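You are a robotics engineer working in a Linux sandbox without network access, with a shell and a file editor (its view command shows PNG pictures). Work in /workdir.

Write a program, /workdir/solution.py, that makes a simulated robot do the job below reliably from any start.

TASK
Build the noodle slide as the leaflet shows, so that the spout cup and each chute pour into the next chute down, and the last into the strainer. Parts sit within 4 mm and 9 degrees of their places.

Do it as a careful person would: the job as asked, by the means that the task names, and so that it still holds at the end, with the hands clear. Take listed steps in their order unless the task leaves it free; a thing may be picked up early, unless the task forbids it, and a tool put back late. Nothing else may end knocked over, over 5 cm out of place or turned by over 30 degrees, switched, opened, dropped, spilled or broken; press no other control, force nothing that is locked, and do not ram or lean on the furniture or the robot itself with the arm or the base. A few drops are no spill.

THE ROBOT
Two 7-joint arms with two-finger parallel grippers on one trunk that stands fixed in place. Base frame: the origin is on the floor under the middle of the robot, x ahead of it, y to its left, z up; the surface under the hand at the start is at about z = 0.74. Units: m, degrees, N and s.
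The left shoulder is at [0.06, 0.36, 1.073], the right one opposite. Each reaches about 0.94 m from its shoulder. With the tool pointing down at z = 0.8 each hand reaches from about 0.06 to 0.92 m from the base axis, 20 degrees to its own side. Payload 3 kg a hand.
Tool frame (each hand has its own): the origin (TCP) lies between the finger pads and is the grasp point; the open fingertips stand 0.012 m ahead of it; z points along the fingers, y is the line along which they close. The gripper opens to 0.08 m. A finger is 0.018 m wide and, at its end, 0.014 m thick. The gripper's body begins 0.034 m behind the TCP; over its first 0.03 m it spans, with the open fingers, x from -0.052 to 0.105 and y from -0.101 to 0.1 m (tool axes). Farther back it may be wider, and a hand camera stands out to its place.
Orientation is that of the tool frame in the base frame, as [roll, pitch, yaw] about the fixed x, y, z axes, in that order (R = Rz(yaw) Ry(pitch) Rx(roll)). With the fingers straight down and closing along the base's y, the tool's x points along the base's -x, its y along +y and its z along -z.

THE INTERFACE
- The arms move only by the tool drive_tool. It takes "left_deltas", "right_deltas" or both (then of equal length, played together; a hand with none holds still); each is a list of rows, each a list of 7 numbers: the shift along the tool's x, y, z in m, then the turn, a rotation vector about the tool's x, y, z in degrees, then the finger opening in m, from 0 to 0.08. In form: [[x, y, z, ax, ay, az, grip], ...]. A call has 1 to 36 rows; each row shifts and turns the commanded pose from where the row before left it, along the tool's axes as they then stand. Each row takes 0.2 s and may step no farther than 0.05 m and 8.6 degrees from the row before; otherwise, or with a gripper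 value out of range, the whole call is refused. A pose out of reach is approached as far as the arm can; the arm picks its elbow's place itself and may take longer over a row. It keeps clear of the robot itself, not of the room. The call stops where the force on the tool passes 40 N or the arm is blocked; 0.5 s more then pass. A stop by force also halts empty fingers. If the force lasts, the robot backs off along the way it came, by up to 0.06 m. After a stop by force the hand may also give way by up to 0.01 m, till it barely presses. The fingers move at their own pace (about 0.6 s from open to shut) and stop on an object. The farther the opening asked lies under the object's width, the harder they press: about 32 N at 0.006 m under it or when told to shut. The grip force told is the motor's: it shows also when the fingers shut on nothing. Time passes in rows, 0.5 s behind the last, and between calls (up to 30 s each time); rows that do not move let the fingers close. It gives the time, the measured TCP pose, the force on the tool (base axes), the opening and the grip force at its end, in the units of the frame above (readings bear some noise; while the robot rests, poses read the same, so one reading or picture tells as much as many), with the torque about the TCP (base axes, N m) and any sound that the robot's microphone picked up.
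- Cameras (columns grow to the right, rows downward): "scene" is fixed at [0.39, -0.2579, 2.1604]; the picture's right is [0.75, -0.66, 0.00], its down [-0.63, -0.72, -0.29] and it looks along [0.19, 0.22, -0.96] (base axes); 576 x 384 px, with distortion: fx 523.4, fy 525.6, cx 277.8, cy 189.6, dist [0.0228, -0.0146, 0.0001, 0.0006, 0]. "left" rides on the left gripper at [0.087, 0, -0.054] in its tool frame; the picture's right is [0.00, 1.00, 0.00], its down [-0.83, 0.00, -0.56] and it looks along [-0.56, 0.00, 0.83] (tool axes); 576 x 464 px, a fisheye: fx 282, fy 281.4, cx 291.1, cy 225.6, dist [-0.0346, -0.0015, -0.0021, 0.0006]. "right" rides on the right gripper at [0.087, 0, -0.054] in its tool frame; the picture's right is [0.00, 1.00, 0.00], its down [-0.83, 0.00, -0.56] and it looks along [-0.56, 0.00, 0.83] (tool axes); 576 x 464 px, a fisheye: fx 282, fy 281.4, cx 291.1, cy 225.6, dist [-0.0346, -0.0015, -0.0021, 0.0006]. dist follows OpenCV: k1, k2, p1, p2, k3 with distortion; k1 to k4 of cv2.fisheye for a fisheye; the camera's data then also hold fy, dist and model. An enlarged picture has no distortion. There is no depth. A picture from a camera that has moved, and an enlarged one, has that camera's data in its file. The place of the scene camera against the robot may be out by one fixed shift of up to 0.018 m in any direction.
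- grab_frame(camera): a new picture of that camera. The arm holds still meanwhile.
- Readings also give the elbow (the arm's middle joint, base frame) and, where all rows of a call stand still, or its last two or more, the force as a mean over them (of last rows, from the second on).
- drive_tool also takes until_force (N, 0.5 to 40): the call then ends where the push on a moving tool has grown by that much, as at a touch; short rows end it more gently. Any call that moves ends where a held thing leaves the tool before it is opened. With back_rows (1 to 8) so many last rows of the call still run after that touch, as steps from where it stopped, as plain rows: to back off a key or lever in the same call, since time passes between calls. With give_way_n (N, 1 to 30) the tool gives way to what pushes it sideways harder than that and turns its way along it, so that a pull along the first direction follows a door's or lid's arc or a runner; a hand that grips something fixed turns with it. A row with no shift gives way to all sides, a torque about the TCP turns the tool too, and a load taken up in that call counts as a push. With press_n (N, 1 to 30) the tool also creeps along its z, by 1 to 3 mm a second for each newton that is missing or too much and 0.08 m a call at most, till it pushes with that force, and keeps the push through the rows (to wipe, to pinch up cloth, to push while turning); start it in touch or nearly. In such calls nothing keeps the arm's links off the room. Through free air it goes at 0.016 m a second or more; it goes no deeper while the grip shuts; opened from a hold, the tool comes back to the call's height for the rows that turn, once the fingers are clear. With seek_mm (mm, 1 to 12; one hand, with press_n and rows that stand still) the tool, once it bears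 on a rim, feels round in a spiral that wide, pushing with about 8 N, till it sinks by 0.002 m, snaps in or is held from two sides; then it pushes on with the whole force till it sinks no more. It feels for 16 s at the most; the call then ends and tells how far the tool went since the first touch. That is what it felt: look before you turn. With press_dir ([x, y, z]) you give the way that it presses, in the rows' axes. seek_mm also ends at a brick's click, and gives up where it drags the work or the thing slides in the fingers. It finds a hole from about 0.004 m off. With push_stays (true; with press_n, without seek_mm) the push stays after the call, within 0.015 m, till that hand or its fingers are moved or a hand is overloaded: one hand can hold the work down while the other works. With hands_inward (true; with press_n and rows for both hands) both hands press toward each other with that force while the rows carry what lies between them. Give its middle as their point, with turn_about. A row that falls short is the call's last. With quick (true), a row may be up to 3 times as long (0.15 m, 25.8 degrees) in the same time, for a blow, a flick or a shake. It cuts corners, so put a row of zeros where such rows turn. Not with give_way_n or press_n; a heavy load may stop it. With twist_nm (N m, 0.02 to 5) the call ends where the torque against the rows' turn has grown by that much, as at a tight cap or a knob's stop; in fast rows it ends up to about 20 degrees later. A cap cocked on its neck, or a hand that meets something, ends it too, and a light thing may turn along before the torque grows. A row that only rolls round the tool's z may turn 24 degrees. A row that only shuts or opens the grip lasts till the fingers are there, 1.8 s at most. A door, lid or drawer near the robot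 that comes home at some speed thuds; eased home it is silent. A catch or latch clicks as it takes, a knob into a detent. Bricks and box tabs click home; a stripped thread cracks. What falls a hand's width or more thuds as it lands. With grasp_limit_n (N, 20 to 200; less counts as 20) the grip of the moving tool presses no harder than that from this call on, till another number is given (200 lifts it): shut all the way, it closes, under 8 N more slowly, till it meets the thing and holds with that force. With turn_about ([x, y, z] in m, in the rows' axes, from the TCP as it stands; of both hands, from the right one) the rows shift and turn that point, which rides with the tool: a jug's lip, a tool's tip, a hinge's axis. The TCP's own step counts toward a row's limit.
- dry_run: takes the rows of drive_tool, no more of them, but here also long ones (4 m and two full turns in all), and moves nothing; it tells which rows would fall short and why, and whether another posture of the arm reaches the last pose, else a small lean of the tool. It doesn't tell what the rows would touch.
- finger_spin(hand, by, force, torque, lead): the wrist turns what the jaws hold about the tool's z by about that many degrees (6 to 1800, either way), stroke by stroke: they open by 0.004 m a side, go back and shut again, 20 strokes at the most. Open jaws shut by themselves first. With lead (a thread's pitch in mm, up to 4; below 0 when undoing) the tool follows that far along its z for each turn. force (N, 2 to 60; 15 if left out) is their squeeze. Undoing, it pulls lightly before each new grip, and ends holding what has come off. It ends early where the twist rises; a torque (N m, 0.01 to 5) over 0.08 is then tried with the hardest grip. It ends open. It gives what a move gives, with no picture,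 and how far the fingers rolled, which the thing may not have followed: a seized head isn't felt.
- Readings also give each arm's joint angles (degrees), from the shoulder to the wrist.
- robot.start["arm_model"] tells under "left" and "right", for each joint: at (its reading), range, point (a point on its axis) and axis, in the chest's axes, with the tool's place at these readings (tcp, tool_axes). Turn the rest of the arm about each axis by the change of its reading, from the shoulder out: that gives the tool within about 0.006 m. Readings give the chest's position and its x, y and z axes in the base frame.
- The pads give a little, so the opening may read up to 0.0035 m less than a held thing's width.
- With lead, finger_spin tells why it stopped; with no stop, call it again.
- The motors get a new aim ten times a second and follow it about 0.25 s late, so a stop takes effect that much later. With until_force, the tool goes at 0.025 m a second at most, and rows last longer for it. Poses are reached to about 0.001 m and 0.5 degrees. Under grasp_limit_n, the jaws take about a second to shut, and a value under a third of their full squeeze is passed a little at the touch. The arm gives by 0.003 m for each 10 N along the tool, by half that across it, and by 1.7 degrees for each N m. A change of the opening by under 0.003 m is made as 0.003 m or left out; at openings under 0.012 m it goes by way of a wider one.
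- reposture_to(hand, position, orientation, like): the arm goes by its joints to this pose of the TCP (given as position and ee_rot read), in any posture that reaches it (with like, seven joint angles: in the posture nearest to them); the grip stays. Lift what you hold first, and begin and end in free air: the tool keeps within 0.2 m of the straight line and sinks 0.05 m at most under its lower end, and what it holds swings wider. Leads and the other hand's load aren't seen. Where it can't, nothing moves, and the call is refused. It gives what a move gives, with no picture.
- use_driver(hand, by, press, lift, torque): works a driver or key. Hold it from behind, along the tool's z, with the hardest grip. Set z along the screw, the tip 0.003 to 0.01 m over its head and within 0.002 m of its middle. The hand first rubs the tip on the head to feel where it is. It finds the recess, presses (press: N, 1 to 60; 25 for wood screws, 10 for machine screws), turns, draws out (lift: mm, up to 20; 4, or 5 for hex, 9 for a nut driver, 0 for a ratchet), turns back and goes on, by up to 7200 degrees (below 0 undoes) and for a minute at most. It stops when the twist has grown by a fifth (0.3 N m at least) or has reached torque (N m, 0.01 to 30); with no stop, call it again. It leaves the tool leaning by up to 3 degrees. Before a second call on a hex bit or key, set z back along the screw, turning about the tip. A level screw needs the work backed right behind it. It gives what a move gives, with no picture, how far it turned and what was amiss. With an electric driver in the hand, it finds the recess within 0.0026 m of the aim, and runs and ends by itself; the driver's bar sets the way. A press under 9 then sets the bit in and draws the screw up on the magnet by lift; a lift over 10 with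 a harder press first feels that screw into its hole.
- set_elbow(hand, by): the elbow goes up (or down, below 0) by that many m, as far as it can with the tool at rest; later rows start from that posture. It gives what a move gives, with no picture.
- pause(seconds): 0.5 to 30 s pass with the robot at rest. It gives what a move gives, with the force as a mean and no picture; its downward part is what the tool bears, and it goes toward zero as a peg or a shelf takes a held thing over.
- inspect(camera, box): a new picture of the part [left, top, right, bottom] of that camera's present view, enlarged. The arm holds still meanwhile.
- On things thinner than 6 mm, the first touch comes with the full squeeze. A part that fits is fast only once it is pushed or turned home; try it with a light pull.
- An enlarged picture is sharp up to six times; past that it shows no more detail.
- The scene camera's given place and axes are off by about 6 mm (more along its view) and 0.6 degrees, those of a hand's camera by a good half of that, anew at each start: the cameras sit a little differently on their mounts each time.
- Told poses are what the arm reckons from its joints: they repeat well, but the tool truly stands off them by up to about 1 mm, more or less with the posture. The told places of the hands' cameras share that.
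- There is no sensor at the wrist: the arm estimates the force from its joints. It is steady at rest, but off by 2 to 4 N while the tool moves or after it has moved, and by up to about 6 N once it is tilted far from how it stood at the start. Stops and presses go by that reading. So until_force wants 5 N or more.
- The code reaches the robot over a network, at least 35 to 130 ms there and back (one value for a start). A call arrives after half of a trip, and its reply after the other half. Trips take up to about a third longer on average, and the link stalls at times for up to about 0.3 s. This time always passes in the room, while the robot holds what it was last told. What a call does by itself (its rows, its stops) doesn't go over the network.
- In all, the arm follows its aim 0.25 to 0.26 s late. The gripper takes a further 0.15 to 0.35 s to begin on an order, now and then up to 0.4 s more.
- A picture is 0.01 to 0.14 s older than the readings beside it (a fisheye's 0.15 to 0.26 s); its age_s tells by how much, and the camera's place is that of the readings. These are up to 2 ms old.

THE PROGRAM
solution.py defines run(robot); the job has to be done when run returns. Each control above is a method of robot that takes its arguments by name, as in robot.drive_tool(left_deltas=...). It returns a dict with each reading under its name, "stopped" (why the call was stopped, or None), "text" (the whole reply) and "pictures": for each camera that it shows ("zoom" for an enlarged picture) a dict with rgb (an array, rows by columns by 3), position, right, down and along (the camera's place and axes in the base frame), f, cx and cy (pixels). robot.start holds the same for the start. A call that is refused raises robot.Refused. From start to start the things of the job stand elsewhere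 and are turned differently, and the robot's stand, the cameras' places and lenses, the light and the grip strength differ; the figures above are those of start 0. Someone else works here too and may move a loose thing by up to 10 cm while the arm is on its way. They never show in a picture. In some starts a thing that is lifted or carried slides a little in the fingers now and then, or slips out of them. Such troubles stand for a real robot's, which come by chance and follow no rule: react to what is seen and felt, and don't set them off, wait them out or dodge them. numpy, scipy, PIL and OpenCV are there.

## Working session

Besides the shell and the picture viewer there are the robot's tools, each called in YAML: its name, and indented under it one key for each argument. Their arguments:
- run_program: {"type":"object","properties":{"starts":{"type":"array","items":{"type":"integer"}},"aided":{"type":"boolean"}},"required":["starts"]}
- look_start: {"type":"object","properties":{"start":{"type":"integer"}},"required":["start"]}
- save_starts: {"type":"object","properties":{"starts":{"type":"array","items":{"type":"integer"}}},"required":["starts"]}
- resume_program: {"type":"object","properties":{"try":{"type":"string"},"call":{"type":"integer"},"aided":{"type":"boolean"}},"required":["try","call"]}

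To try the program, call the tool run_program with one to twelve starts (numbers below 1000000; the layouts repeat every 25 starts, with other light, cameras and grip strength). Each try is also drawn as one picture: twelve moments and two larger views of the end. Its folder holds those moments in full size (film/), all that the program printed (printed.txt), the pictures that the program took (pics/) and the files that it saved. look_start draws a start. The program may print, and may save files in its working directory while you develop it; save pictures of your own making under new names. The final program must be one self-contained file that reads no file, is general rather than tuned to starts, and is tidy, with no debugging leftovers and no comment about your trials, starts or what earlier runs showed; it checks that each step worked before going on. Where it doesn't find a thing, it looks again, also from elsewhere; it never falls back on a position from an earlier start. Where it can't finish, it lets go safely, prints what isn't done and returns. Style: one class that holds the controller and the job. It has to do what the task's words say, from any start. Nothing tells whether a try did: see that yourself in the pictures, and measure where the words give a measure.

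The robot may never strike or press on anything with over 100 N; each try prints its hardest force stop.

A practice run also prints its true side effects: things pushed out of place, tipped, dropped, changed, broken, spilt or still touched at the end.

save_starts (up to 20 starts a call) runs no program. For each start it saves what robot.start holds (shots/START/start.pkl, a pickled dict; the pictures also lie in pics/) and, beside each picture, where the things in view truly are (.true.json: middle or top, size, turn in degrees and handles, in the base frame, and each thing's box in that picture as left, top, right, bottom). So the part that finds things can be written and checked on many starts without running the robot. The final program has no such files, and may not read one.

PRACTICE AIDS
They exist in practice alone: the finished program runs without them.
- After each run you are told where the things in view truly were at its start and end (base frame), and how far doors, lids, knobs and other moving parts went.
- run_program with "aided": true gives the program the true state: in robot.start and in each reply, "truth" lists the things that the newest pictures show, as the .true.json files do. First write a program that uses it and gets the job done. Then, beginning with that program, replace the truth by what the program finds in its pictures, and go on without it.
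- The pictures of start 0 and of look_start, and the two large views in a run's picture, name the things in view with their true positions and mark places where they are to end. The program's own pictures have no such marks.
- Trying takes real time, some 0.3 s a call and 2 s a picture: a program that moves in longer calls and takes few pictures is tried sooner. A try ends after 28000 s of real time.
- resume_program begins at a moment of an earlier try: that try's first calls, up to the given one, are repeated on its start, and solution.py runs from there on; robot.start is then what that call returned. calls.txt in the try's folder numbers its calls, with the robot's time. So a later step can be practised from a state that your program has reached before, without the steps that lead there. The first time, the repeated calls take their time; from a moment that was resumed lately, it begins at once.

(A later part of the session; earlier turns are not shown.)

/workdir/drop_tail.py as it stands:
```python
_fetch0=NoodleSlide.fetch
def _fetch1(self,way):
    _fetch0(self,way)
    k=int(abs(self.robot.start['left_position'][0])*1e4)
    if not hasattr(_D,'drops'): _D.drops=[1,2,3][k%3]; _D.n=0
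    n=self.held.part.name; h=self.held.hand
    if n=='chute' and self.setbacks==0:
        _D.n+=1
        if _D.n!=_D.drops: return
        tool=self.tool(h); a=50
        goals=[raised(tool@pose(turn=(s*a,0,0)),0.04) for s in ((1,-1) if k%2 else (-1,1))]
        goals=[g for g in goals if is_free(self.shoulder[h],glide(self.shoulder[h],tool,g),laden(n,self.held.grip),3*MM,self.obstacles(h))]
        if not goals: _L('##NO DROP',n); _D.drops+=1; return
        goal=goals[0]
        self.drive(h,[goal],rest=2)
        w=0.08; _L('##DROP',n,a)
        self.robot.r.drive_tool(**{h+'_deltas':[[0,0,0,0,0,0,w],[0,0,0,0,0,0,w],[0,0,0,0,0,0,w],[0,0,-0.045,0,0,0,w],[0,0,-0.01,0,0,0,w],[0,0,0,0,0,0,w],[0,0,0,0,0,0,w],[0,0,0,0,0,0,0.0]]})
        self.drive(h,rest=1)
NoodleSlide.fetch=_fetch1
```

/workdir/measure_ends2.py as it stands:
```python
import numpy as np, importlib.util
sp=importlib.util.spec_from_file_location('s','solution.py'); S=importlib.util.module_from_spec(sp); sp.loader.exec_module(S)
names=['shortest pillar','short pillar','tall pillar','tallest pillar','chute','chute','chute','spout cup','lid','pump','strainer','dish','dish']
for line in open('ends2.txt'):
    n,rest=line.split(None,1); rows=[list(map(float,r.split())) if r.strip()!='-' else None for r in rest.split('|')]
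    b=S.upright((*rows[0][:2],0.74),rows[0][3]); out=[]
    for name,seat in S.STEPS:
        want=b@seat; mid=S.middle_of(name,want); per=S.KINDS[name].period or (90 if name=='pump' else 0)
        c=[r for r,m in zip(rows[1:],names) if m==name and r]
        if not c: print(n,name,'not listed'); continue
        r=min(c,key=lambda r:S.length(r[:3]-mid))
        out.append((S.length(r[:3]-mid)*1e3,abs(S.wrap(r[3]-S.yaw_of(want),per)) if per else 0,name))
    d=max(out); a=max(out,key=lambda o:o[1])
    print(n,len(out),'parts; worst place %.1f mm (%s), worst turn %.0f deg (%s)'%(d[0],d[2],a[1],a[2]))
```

View /workdir/runs/061_start2011/film.png

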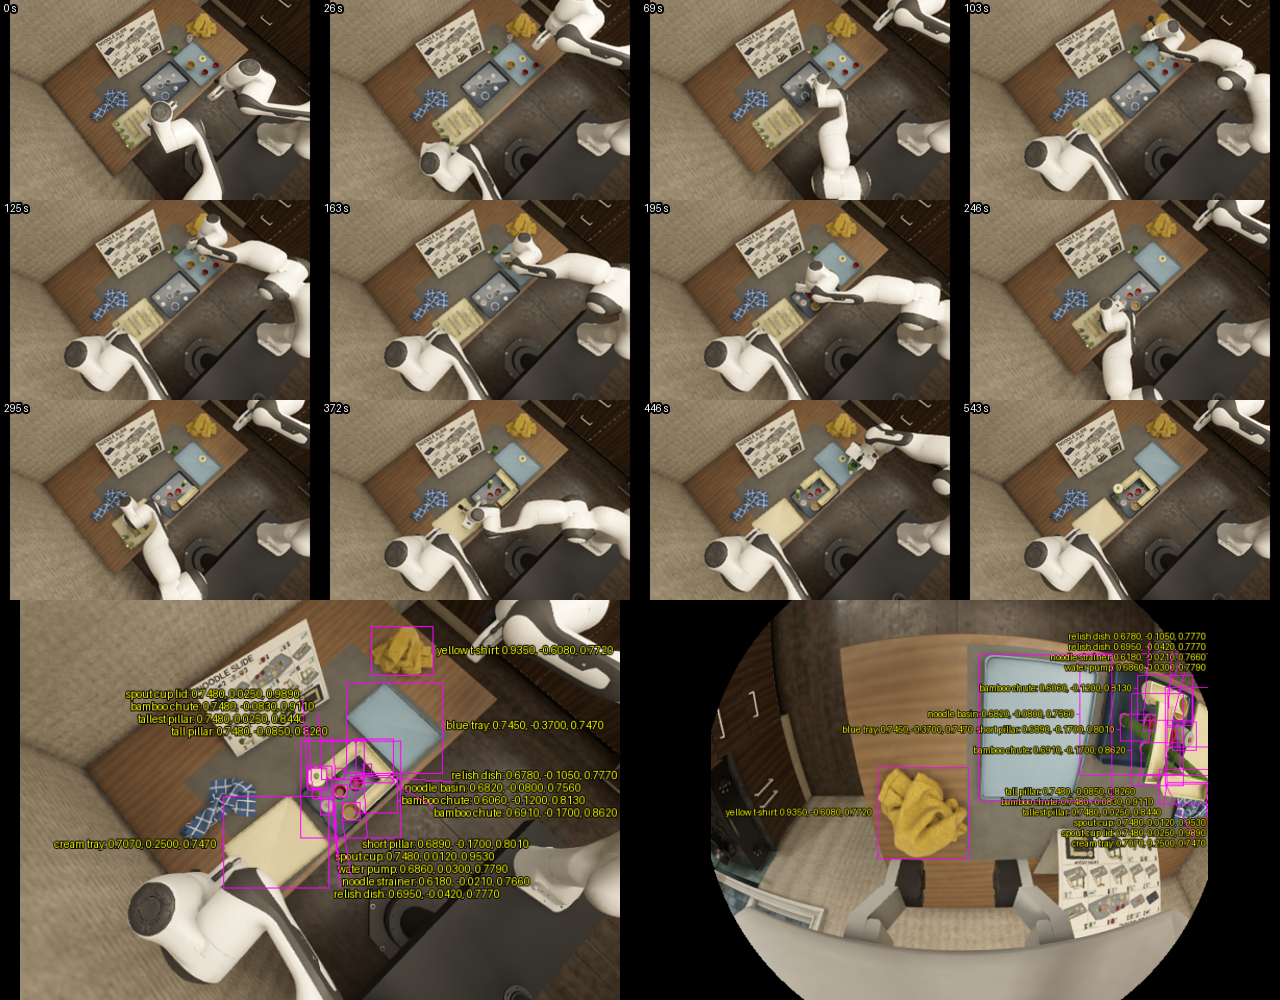

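run_program:
  starts: [2000,2005,2008,2009,2013,2015]

```text
start 2000: the program ran to its end; ended at 402 s after 203 calls; force stops 0; side effects: none; picture: runs/062_start2000/film.png
truly, at the start (base frame, m): noodle basin middle [0.765, 0.031, 0.756], turned -92.0 degrees; shortest pillar middle [0.724, 0.475, 0.769], turned 2.0 degrees; short pillar middle [0.668, 0.473, 0.793], turned 2.0 degrees; tall pillar middle [0.612, 0.47, 0.818], turned 2.0 degrees; tallest pillar middle [0.556, 0.468, 0.836], turned 2.0 degrees; bamboo chute middle [0.648, 0.251, 0.77], turned 2.0 degrees; bamboo chute middle [0.644, 0.327, 0.77], turned 2.0 degrees; bamboo chute middle [0.641, 0.403, 0.77], turned 2.0 degrees; spout cup middle [0.802, -0.202, 0.775], turned -128.0 degrees; spout cup lid middle [0.684, -0.308, 0.756], turned 176.0 degrees; water pump middle [0.804, -0.319, 0.771], turned 115.0 degrees; noodle strainer middle [0.69, -0.225, 0.764], turned 180.0 degrees; relish dish middle [0.568, -0.222, 0.757], turned 70.0 degrees; relish dish middle [0.577, -0.347, 0.757], turned 42.0 degrees; cream tray middle [0.645, 0.357, 0.747], turned 2.0 degrees; blue tray middle [0.695, -0.27, 0.747], turned -90.0 degrees
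truly, at the end (base frame, m): noodle basin middle [0.623, 0.011, 0.756], turned -92.0 degrees; shortest pillar middle [0.547, -0.025, 0.777], turned -91.0 degrees; short pillar middle [0.628, -0.079, 0.801], turned -91.0 degrees; tall pillar middle [0.689, 0.004, 0.826], turned -91.0 degrees; tallest pillar middle [0.692, 0.114, 0.844], turned -2.0 degrees; bamboo chute middle [0.547, -0.026, 0.813], turned 89.0 degrees; bamboo chute middle [0.63, -0.079, 0.862], turned 178.0 degrees; bamboo chute middle [0.689, 0.005, 0.911], turned -92.0 degrees; spout cup middle [0.692, 0.101, 0.953], turned -92.0 degrees; spout cup lid middle [0.692, 0.114, 0.989], turned 33.0 degrees; water pump middle [0.63, 0.121, 0.779], turned 85.0 degrees; noodle strainer middle [0.56, 0.071, 0.766], turned -112.0 degrees; relish dish middle [0.636, 0.049, 0.777], turned 55.0 degrees; relish dish middle [0.618, -0.014, 0.777], turned 0.0 degrees; blue tray middle [0.695, -0.27, 0.747], turned -90.0 degrees; cream tray middle [0.645, 0.357, 0.747], turned 2.0 degrees
The noodle slide is built.

start 2005: the program ran to its end; ended at 461 s after 221 calls; force stops 0; side effects: none; picture: runs/062_start2005/film.png
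truly, at the start (base frame, m): noodle basin middle [0.737, -0.113, 0.756], turned -94.0 degrees; shortest pillar middle [0.741, 0.331, 0.769], turned 0.0 degrees; short pillar middle [0.685, 0.331, 0.793], turned 0.0 degrees; tall pillar middle [0.629, 0.33, 0.818], turned 0.0 degrees; tallest pillar middle [0.573, 0.33, 0.836], turned 0.0 degrees; bamboo chute middle [0.656, 0.109, 0.77], turned 0.0 degrees; bamboo chute middle [0.656, 0.185, 0.77], turned 0.0 degrees; bamboo chute middle [0.689, 0.273, 0.77], turned 5.0 degrees; spout cup middle [0.833, -0.367, 0.775], turned -33.0 degrees; spout cup lid middle [0.69, -0.475, 0.756], turned 180.0 degrees; water pump middle [0.774, -0.486, 0.771], turned -156.0 degrees; noodle strainer middle [0.72, -0.395, 0.764], turned -90.0 degrees; relish dish middle [0.633, -0.399, 0.757], turned -15.0 degrees; relish dish middle [0.595, -0.465, 0.757], turned 180.0 degrees; blue tray middle [0.695, -0.42, 0.747], turned -90.0 degrees; cream tray middle [0.657, 0.215, 0.747], turned 0.0 degrees
truly, at the end (base frame, m): noodle basin middle [0.649, -0.112, 0.756], turned -94.0 degrees; shortest pillar middle [0.572, -0.145, 0.777], turned -94.0 degrees; short pillar middle [0.651, -0.203, 0.801], turned 176.0 degrees; tall pillar middle [0.714, -0.122, 0.826], turned 176.0 degrees; tallest pillar middle [0.722, -0.013, 0.844], turned -3.0 degrees; bamboo chute middle [0.572, -0.146, 0.813], turned 86.0 degrees; bamboo chute middle [0.653, -0.203, 0.862], turned 176.0 degrees; bamboo chute middle [0.715, -0.121, 0.911], turned -94.0 degrees; spout cup middle [0.722, -0.025, 0.953], turned -93.0 degrees; spout cup lid middle [0.722, -0.012, 0.989], turned -92.0 degrees; water pump middle [0.661, -0.003, 0.779], turned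 -93.0 degrees; noodle strainer middle [0.59, -0.05, 0.766], turned -63.0 degrees; relish dish middle [0.664, -0.075, 0.777], turned -36.0 degrees; relish dish middle [0.643, -0.137, 0.777], turned 132.0 degrees; blue tray middle [0.695, -0.42, 0.747], turned -90.0 degrees; cream tray middle [0.657, 0.215, 0.747], turned 0.0 degrees
The noodle slide is built.

start 2008: the program ran to its end; ended at 365 s after 166 calls; force stops 0; side effects: none; picture: runs/062_start2008/film.png
truly, at the start (base frame, m): noodle basin middle [0.772, -0.026, 0.756], turned -83.0 degrees; shortest pillar middle [0.747, 0.42, 0.769], turned -5.0 degrees; short pillar middle [0.691, 0.425, 0.793], turned -5.0 degrees; tall pillar middle [0.635, 0.429, 0.818], turned -5.0 degrees; tallest pillar middle [0.579, 0.434, 0.836], turned -5.0 degrees; bamboo chute middle [0.643, 0.207, 0.77], turned -5.0 degrees; bamboo chute middle [0.649, 0.283, 0.77], turned -5.0 degrees; bamboo chute middle [0.656, 0.358, 0.77], turned -5.0 degrees; spout cup middle [0.874, -0.342, 0.771], turned -130.0 degrees; spout cup lid middle [0.681, -0.391, 0.756], turned -34.0 degrees; water pump middle [0.768, -0.358, 0.771], turned -120.0 degrees; noodle strainer middle [0.737, -0.268, 0.764], turned -162.0 degrees; relish dish middle [0.593, -0.271, 0.757], turned -180.0 degrees; relish dish middle [0.599, -0.381, 0.757], turned 5.0 degrees; cream tray middle [0.653, 0.312, 0.747], turned -5.0 degrees; blue tray middle [0.693, -0.316, 0.747], turned -90.0 degrees
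truly, at the end (base frame, m): noodle basin middle [0.639, -0.026, 0.756], turned -83.0 degrees; shortest pillar middle [0.569, -0.074, 0.777], turned -83.0 degrees; short pillar middle [0.658, -0.115, 0.801], turned -174.0 degrees; tall pillar middle [0.705, -0.023, 0.826], turned -84.0 degrees; tallest pillar middle [0.725, 0.399, 0.836], turned -5.0 degrees; bamboo chute middle [0.539, 0.146, 0.764], turned 32.0 degrees; bamboo chute middle [0.57, -0.075, 0.813], turned 97.0 degrees; bamboo chute middle [0.66, -0.115, 0.862], turned -173.0 degrees; spout cup middle [0.874, -0.342, 0.771], turned -130.0 degrees; spout cup lid middle [0.681, -0.391, 0.756], turned -34.0 degrees; water pump middle [0.63, 0.083, 0.78], turned -173.0 degrees; noodle strainer middle [0.568, 0.024, 0.766], turned 131.0 degrees; relish dish middle [0.646, 0.013, 0.777], turned 138.0 degrees; relish dish middle [0.638, -0.052, 0.777], turned 1.0 degrees; blue tray middle [0.693, -0.316, 0.747], turned -90.0 degrees; cream tray middle [0.653, 0.312, 0.747], turned -5.0 degrees
Trouble: the chute slipped out of the fingers.
Trouble: there is no way to bring the chute to its seat.
Not done: chute, tallest pillar, spout cup, lid

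start 2009: the program ran to its end; ended at 431 s after 204 calls; force stops 0; side effects: none; picture: runs/062_start2009/film.png
truly, at the start (base frame, m): noodle basin middle [0.749, 0.015, 0.756], turned -91.0 degrees; shortest pillar middle [0.739, 0.465, 0.769], turned 0.0 degrees; short pillar middle [0.683, 0.465, 0.793], turned 0.0 degrees; tall pillar middle [0.627, 0.465, 0.818], turned 0.0 degrees; tallest pillar middle [0.571, 0.465, 0.836], turned 0.0 degrees; bamboo chute middle [0.628, 0.248, 0.77], turned -1.0 degrees; bamboo chute middle [0.653, 0.32, 0.77], turned 0.0 degrees; bamboo chute middle [0.653, 0.396, 0.77], turned 0.0 degrees; spout cup middle [0.898, -0.275, 0.771], turned -55.0 degrees; spout cup lid middle [0.724, -0.311, 0.756], turned -96.0 degrees; water pump middle [0.885, -0.358, 0.768], turned -91.0 degrees; noodle strainer middle [0.757, -0.222, 0.764], turned 27.0 degrees; relish dish middle [0.577, -0.199, 0.757], turned 131.0 degrees; relish dish middle [0.586, -0.347, 0.757], turned 81.0 degrees; blue tray middle [0.695, -0.27, 0.747], turned -90.0 degrees; cream tray middle [0.655, 0.35, 0.747], turned 0.0 degrees
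truly, at the end (base frame, m): noodle basin middle [0.641, 0.015, 0.756], turned -91.0 degrees; shortest pillar middle [0.566, -0.022, 0.777], turned -91.0 degrees; short pillar middle [0.647, -0.076, 0.801], turned -91.0 degrees; tall pillar middle [0.706, 0.008, 0.826], turned -91.0 degrees; tallest pillar middle [0.709, 0.118, 0.844], turned -91.0 degrees; bamboo chute middle [0.566, -0.024, 0.813], turned 89.0 degrees; bamboo chute middle [0.649, -0.076, 0.862], turned 179.0 degrees; bamboo chute middle [0.706, 0.009, 0.911], turned -91.0 degrees; spout cup middle [0.708, 0.106, 0.953], turned -92.0 degrees; spout cup lid middle [0.708, 0.119, 0.989], turned 129.0 degrees; water pump middle [0.647, 0.124, 0.779], turned -93.0 degrees; noodle strainer middle [0.577, 0.074, 0.766], turned 16.0 degrees; relish dish middle [0.653, 0.053, 0.777], turned 48.0 degrees; relish dish middle [0.636, -0.011, 0.777], turned 30.0 degrees; blue tray middle [0.695, -0.27, 0.747], turned -90.0 degrees; cream tray middle [0.655, 0.35, 0.747], turned 0.0 degrees
The noodle slide is built.

start 2013: the program ran to its end; ended at 408 s after 194 calls; force stops 0; side effects: none; picture: runs/062_start2013/film.png
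truly, at the start (base frame, m): noodle basin middle [0.743, -0.119, 0.756], turned -93.0 degrees; shortest pillar middle [0.722, 0.327, 0.769], turned 0.0 degrees; short pillar middle [0.666, 0.327, 0.793], turned 0.0 degrees; tall pillar middle [0.61, 0.327, 0.818], turned 0.0 degrees; tallest pillar middle [0.554, 0.327, 0.836], turned 0.0 degrees; bamboo chute middle [0.594, 0.121, 0.771], turned -178.0 degrees; bamboo chute middle [0.636, 0.182, 0.77], turned 0.0 degrees; bamboo chute middle [0.636, 0.258, 0.77], turned 0.0 degrees; spout cup middle [0.81, -0.366, 0.775], turned -165.0 degrees; spout cup lid middle [0.662, -0.49, 0.756], turned -69.0 degrees; water pump middle [0.887, -0.514, 0.768], turned -61.0 degrees; noodle strainer middle [0.69, -0.375, 0.764], turned -180.0 degrees; relish dish middle [0.586, -0.397, 0.757], turned 74.0 degrees; relish dish middle [0.609, -0.331, 0.757], turned -2.0 degrees; blue tray middle [0.695, -0.42, 0.747], turned -90.0 degrees; cream tray middle [0.637, 0.212, 0.747], turned 0.0 degrees
truly, at the end (base frame, m): noodle basin middle [0.625, -0.12, 0.756], turned -93.0 degrees; shortest pillar middle [0.548, -0.154, 0.777], turned -93.0 degrees; short pillar middle [0.628, -0.21, 0.801], turned 176.0 degrees; tall pillar middle [0.691, -0.128, 0.826], turned 177.0 degrees; tallest pillar middle [0.697, -0.019, 0.844], turned -3.0 degrees; bamboo chute middle [0.548, -0.156, 0.813], turned 86.0 degrees; bamboo chute middle [0.63, -0.21, 0.862], turned 177.0 degrees; bamboo chute middle [0.69, -0.127, 0.911], turned -93.0 degrees; spout cup middle [0.696, -0.031, 0.953], turned -94.0 degrees; spout cup lid middle [0.697, -0.019, 0.989], turned -164.0 degrees; water pump middle [0.635, -0.01, 0.779], turned 86.0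 degrees; noodle strainer middle [0.565, -0.058, 0.766], turned 149.0 degrees; relish dish middle [0.619, -0.145, 0.777], turned 12.0 degrees; relish dish middle [0.638, -0.082, 0.777], turned -43.0 degrees; blue tray middle [0.695, -0.42, 0.747], turned -90.0 degrees; cream tray middle [0.637, 0.212, 0.747], turned 0.0 degrees
The noodle slide is built.

start 2015: the program ran to its end; ended at 453 s after 208 calls; force stops 0; side effects: none; picture: runs/062_start2015/film.png
truly, at the start (base frame, m): noodle basin middle [0.78, 0.042, 0.756], turned -171.0 degrees; shortest pillar middle [0.723, 0.485, 0.769], turned 1.0 degrees; short pillar middle [0.667, 0.484, 0.793], turned 1.0 degrees; tall pillar middle [0.611, 0.483, 0.818], turned 1.0 degrees; tallest pillar middle [0.555, 0.481, 0.836], turned 1.0 degrees; bamboo chute middle [0.589, 0.274, 0.77], turned -1.0 degrees; bamboo chute middle [0.641, 0.338, 0.77], turned 1.0 degrees; bamboo chute middle [0.583, 0.4, 0.77], turned -178.0 degrees; spout cup middle [0.881, -0.233, 0.771], turned 85.0 degrees; spout cup lid middle [0.62, -0.355, 0.756], turned 165.0 degrees; water pump middle [0.807, -0.346, 0.771], turned 35.0 degrees; noodle strainer middle [0.725, -0.246, 0.764], turned -160.0 degrees; relish dish middle [0.59, -0.204, 0.757], turned 28.0 degrees; relish dish middle [0.606, -0.283, 0.757], turned 90.0 degrees; cream tray middle [0.642, 0.368, 0.747], turned 1.0 degrees; blue tray middle [0.686, -0.281, 0.747], turned -85.0 degrees
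truly, at the end (base frame, m): noodle basin middle [0.671, 0.011, 0.756], turned -171.0 degrees; shortest pillar middle [0.622, 0.079, 0.777], turned -81.0 degrees; short pillar middle [0.583, -0.011, 0.801], turned -171.0 degrees; tall pillar middle [0.676, -0.055, 0.826], turned -171.0 degrees; tallest pillar middle [0.785, -0.037, 0.844], turned -80.0 degrees; bamboo chute middle [0.621, 0.079, 0.813], turned 9.0 degrees; bamboo chute middle [0.584, -0.013, 0.862], turned 99.0 degrees; bamboo chute middle [0.678, -0.054, 0.911], turned -171.0 degrees; spout cup middle [0.772, -0.039, 0.953], turned -173.0 degrees; spout cup lid middle [0.786, -0.038, 0.989], turned 3.0 degrees; water pump middle [0.781, 0.025, 0.779], turned -82.0 degrees; noodle strainer middle [0.718, 0.083, 0.766], turned 130.0 degrees; relish dish middle [0.711, 0.006, 0.777], turned -32.0 degrees; relish dish middle [0.645, 0.011, 0.777], turned -90.0 degrees; blue tray middle [0.686, -0.281, 0.747], turned -85.0 degrees; cream tray middle [0.642, 0.368, 0.747], turned 1.0 degrees
Trouble: the basin didn't slide along.
The noodle slide is built.
```

View /workdir/runs/062_start2008/film.png

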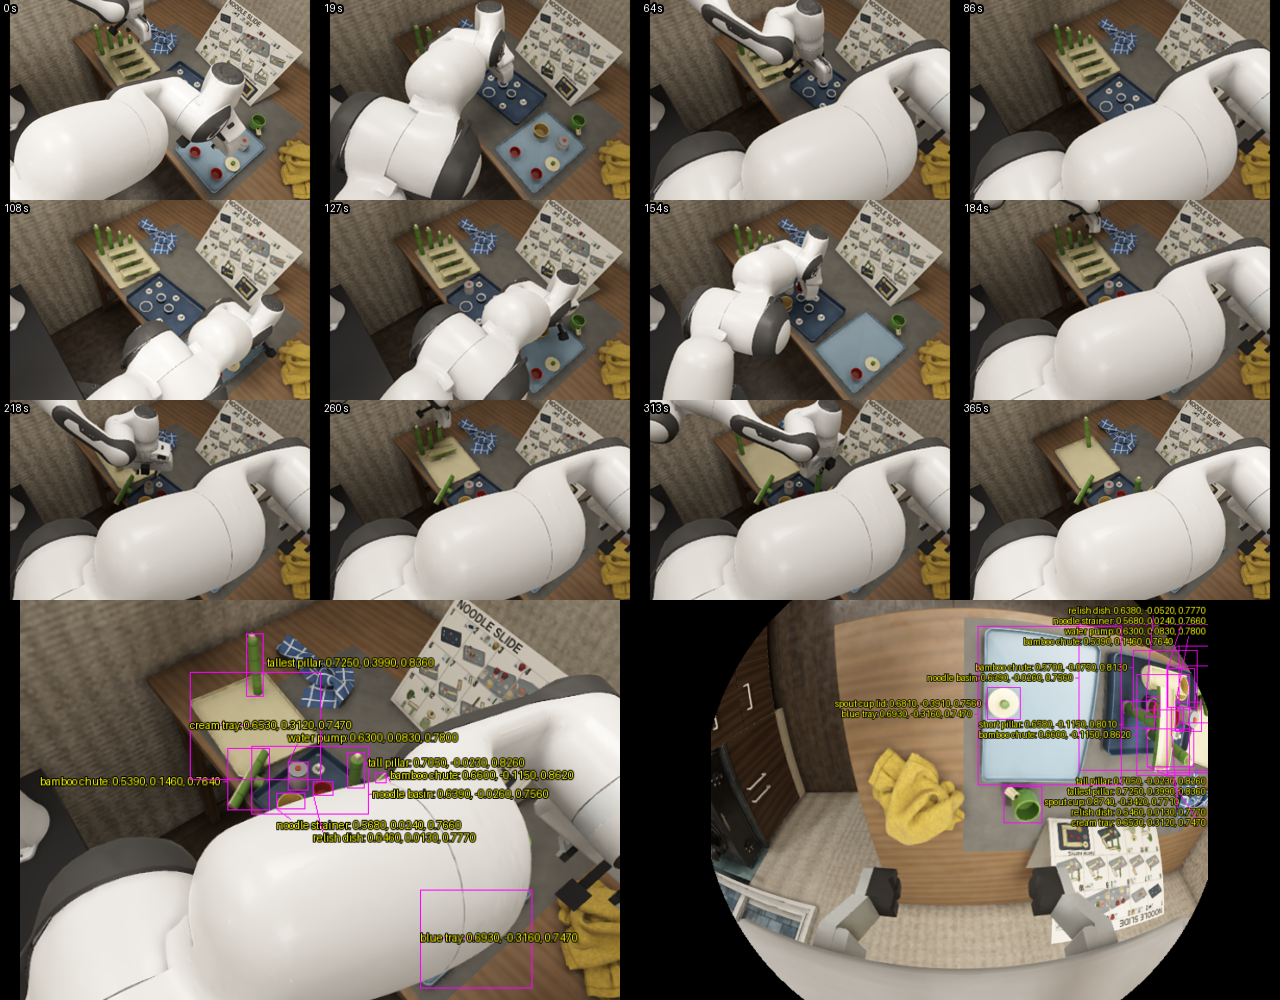

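```bash
cd /workdir; cat >> ends2.txt <<'E'
2000 .623 .011 .756 -92 | .547 -.025 .777 -91 | .628 -.079 .801 -91 | .689 .004 .826 -91 | .692 .114 .844 -2 | .547 -.026 .813 89 | .63 -.079 .862 178 | .689 .005 .911 -92 | .692 .101 .953 -92 | .692 .114 .989 33 | .63 .121 .779 85 | .56 .071 .766 -112 | .636 .049 .777 55 | .618 -.014 .777 0
2005 .649 -.112 .756 -94 | .572 -.145 .777 -94 | .651 -.203 .801 176 | .714 -.122 .826 176 | .722 -.013 .844 -3 | .572 -.146 .813 86 | .653 -.203 .862 176 | .715 -.121 .911 -94 | .722 -.025 .953 -93 | .722 -.012 .989 -92 | .661 -.003 .779 -93 | .59 -.05 .766 -63 | .664 -.075 .777 -36 | .643 -.137 .777 132
2009 .641 .015 .756 -91 | .566 -.022 .777 -91 | .647 -.076 .801 -91 | .706 .008 .826 -91 | .709 .118 .844 -91 | .566 -.024 .813 89 | .649 -.076 .862 179 | .706 .009 .911 -91 | .708 .106 .953 -92 | .708 .119 .989 129 | .647 .124 .779 -93 | .577 .074 .766 16 | .653 .053 .777 48 | .636 -.011 .777 30
2013 .625 -.12 .756 -93 | .548 -.154 .777 -93 | .628 -.21 .801 176 | .691 -.128 .826 177 | .697 -.019 .844 -3 | .548 -.156 .813 86 | .63 -.21 .862 177 | .69 -.127 .911 -93 | .696 -.031 .953 -94 | .697 -.019 .989 -164 | .635 -.01 .779 86 | .565 -.058 .766 149 | .619 -.145 .777 12 | .638 -.082 .777 -43
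2015 .671 .011 .756 -171 | .622 .079 .777 -81 | .583 -.011 .801 -171 | .676 -.055 .826 -171 | .785 -.037 .844 -80 | .621 .079 .813 9 | .584 -.013 .862 99 | .678 -.054 .911 -171 | .772 -.039 .953 -173 | .786 -.038 .989 3 | .781 .025 .779 -82 | .718 .083 .766 130 | .711 .006 .777 -32 | .645 .011 .777 -90
E
python3 measure_ends2.py; tail -30 runs/062_start2008/calls.txt | cut -c1-200; ls runs/062_start2008/pics | tail -12; wc -l src/*.py; cat mk.sh
```

```text
2003 13 parts; worst place 1.3 mm (chute), worst turn 3 deg (pump)
2011 shortest pillar not listed
2011 12 parts; worst place 1.3 mm (short pillar), worst turn 3 deg (pump)
2012 13 parts; worst place 2.0 mm (spout cup), worst turn 1 deg (tall pillar)
2017 13 parts; worst place 1.9 mm (chute), worst turn 1 deg (tall pillar)
2018 13 parts; worst place 2.2 mm (lid), worst turn 2 deg (pump)
2021 13 parts; worst place 1.5 mm (spout cup), worst turn 1 deg (pump)
2000 13 parts; worst place 1.1 mm (strainer), worst turn 3 deg (pump)
2005 13 parts; worst place 1.4 mm (tallest pillar), worst turn 1 deg (pump)
2009 13 parts; worst place 1.7 mm (chute), worst turn 2 deg (pump)
2013 13 parts; worst place 1.3 mm (strainer), worst turn 1 deg (pump)
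2015 13 parts; worst place 1.1 mm (pump), worst turn 2 deg (spout cup)
137 285.0 s drive_tool
138 286.0 s drive_tool
139 292.3 s drive_tool
140 292.4 s grab_frame
141 293.8 s drive_tool
142 295.4 s drive_tool
143 297.6 s drive_tool
144 297.6 s grab_frame
145 304.0 s drive_tool
146 304.1 s grab_frame
147 307.5 s drive_tool
148 308.8 s drive_tool
149 309.8 s drive_tool
150 313.2 s drive_tool
151 313.3 s grab_frame
152 314.5 s drive_tool
153 316.5 s drive_tool
154 318.5 s drive_tool
155 318.5 s grab_frame
156 323.5 s drive_tool
157 323.6 s grab_frame
158 327.0 s drive_tool
159 328.4 s drive_tool
160 329.3 s drive_tool
161 331.6 s drive_tool
162 331.6 s grab_frame
163 332.8 s drive_tool
164 334.7 s drive_tool
165 336.7 s drive_tool
166 364.6 s drive_tool
173_left.json
173_left.png
175_left.json
175_left.png
181_left.json
181_left.png
185_left.json
185_left.png
187_left.json
187_left.png
193_left.json
193_left.png
   26 src/00_head.py
  253 src/10_geometry.py
  143 src/20_kit.py
  181 src/30_arm.py
  395 src/40_vision.py
  789 src/50_job.py
 1787 total
#!/bin/bash
cd /workdir
if [ "$1" = final ]; then cat src/*.py > solution.py; else cat src/*.py dev_tail.py $2 > solution.py; fi
python3 -c "import ast;ast.parse(open('/workdir/solution.py').read())" && wc -l solution.py
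[ "$1" = drop ] && cat drop_tail.py >> solution.py
exit 0
```

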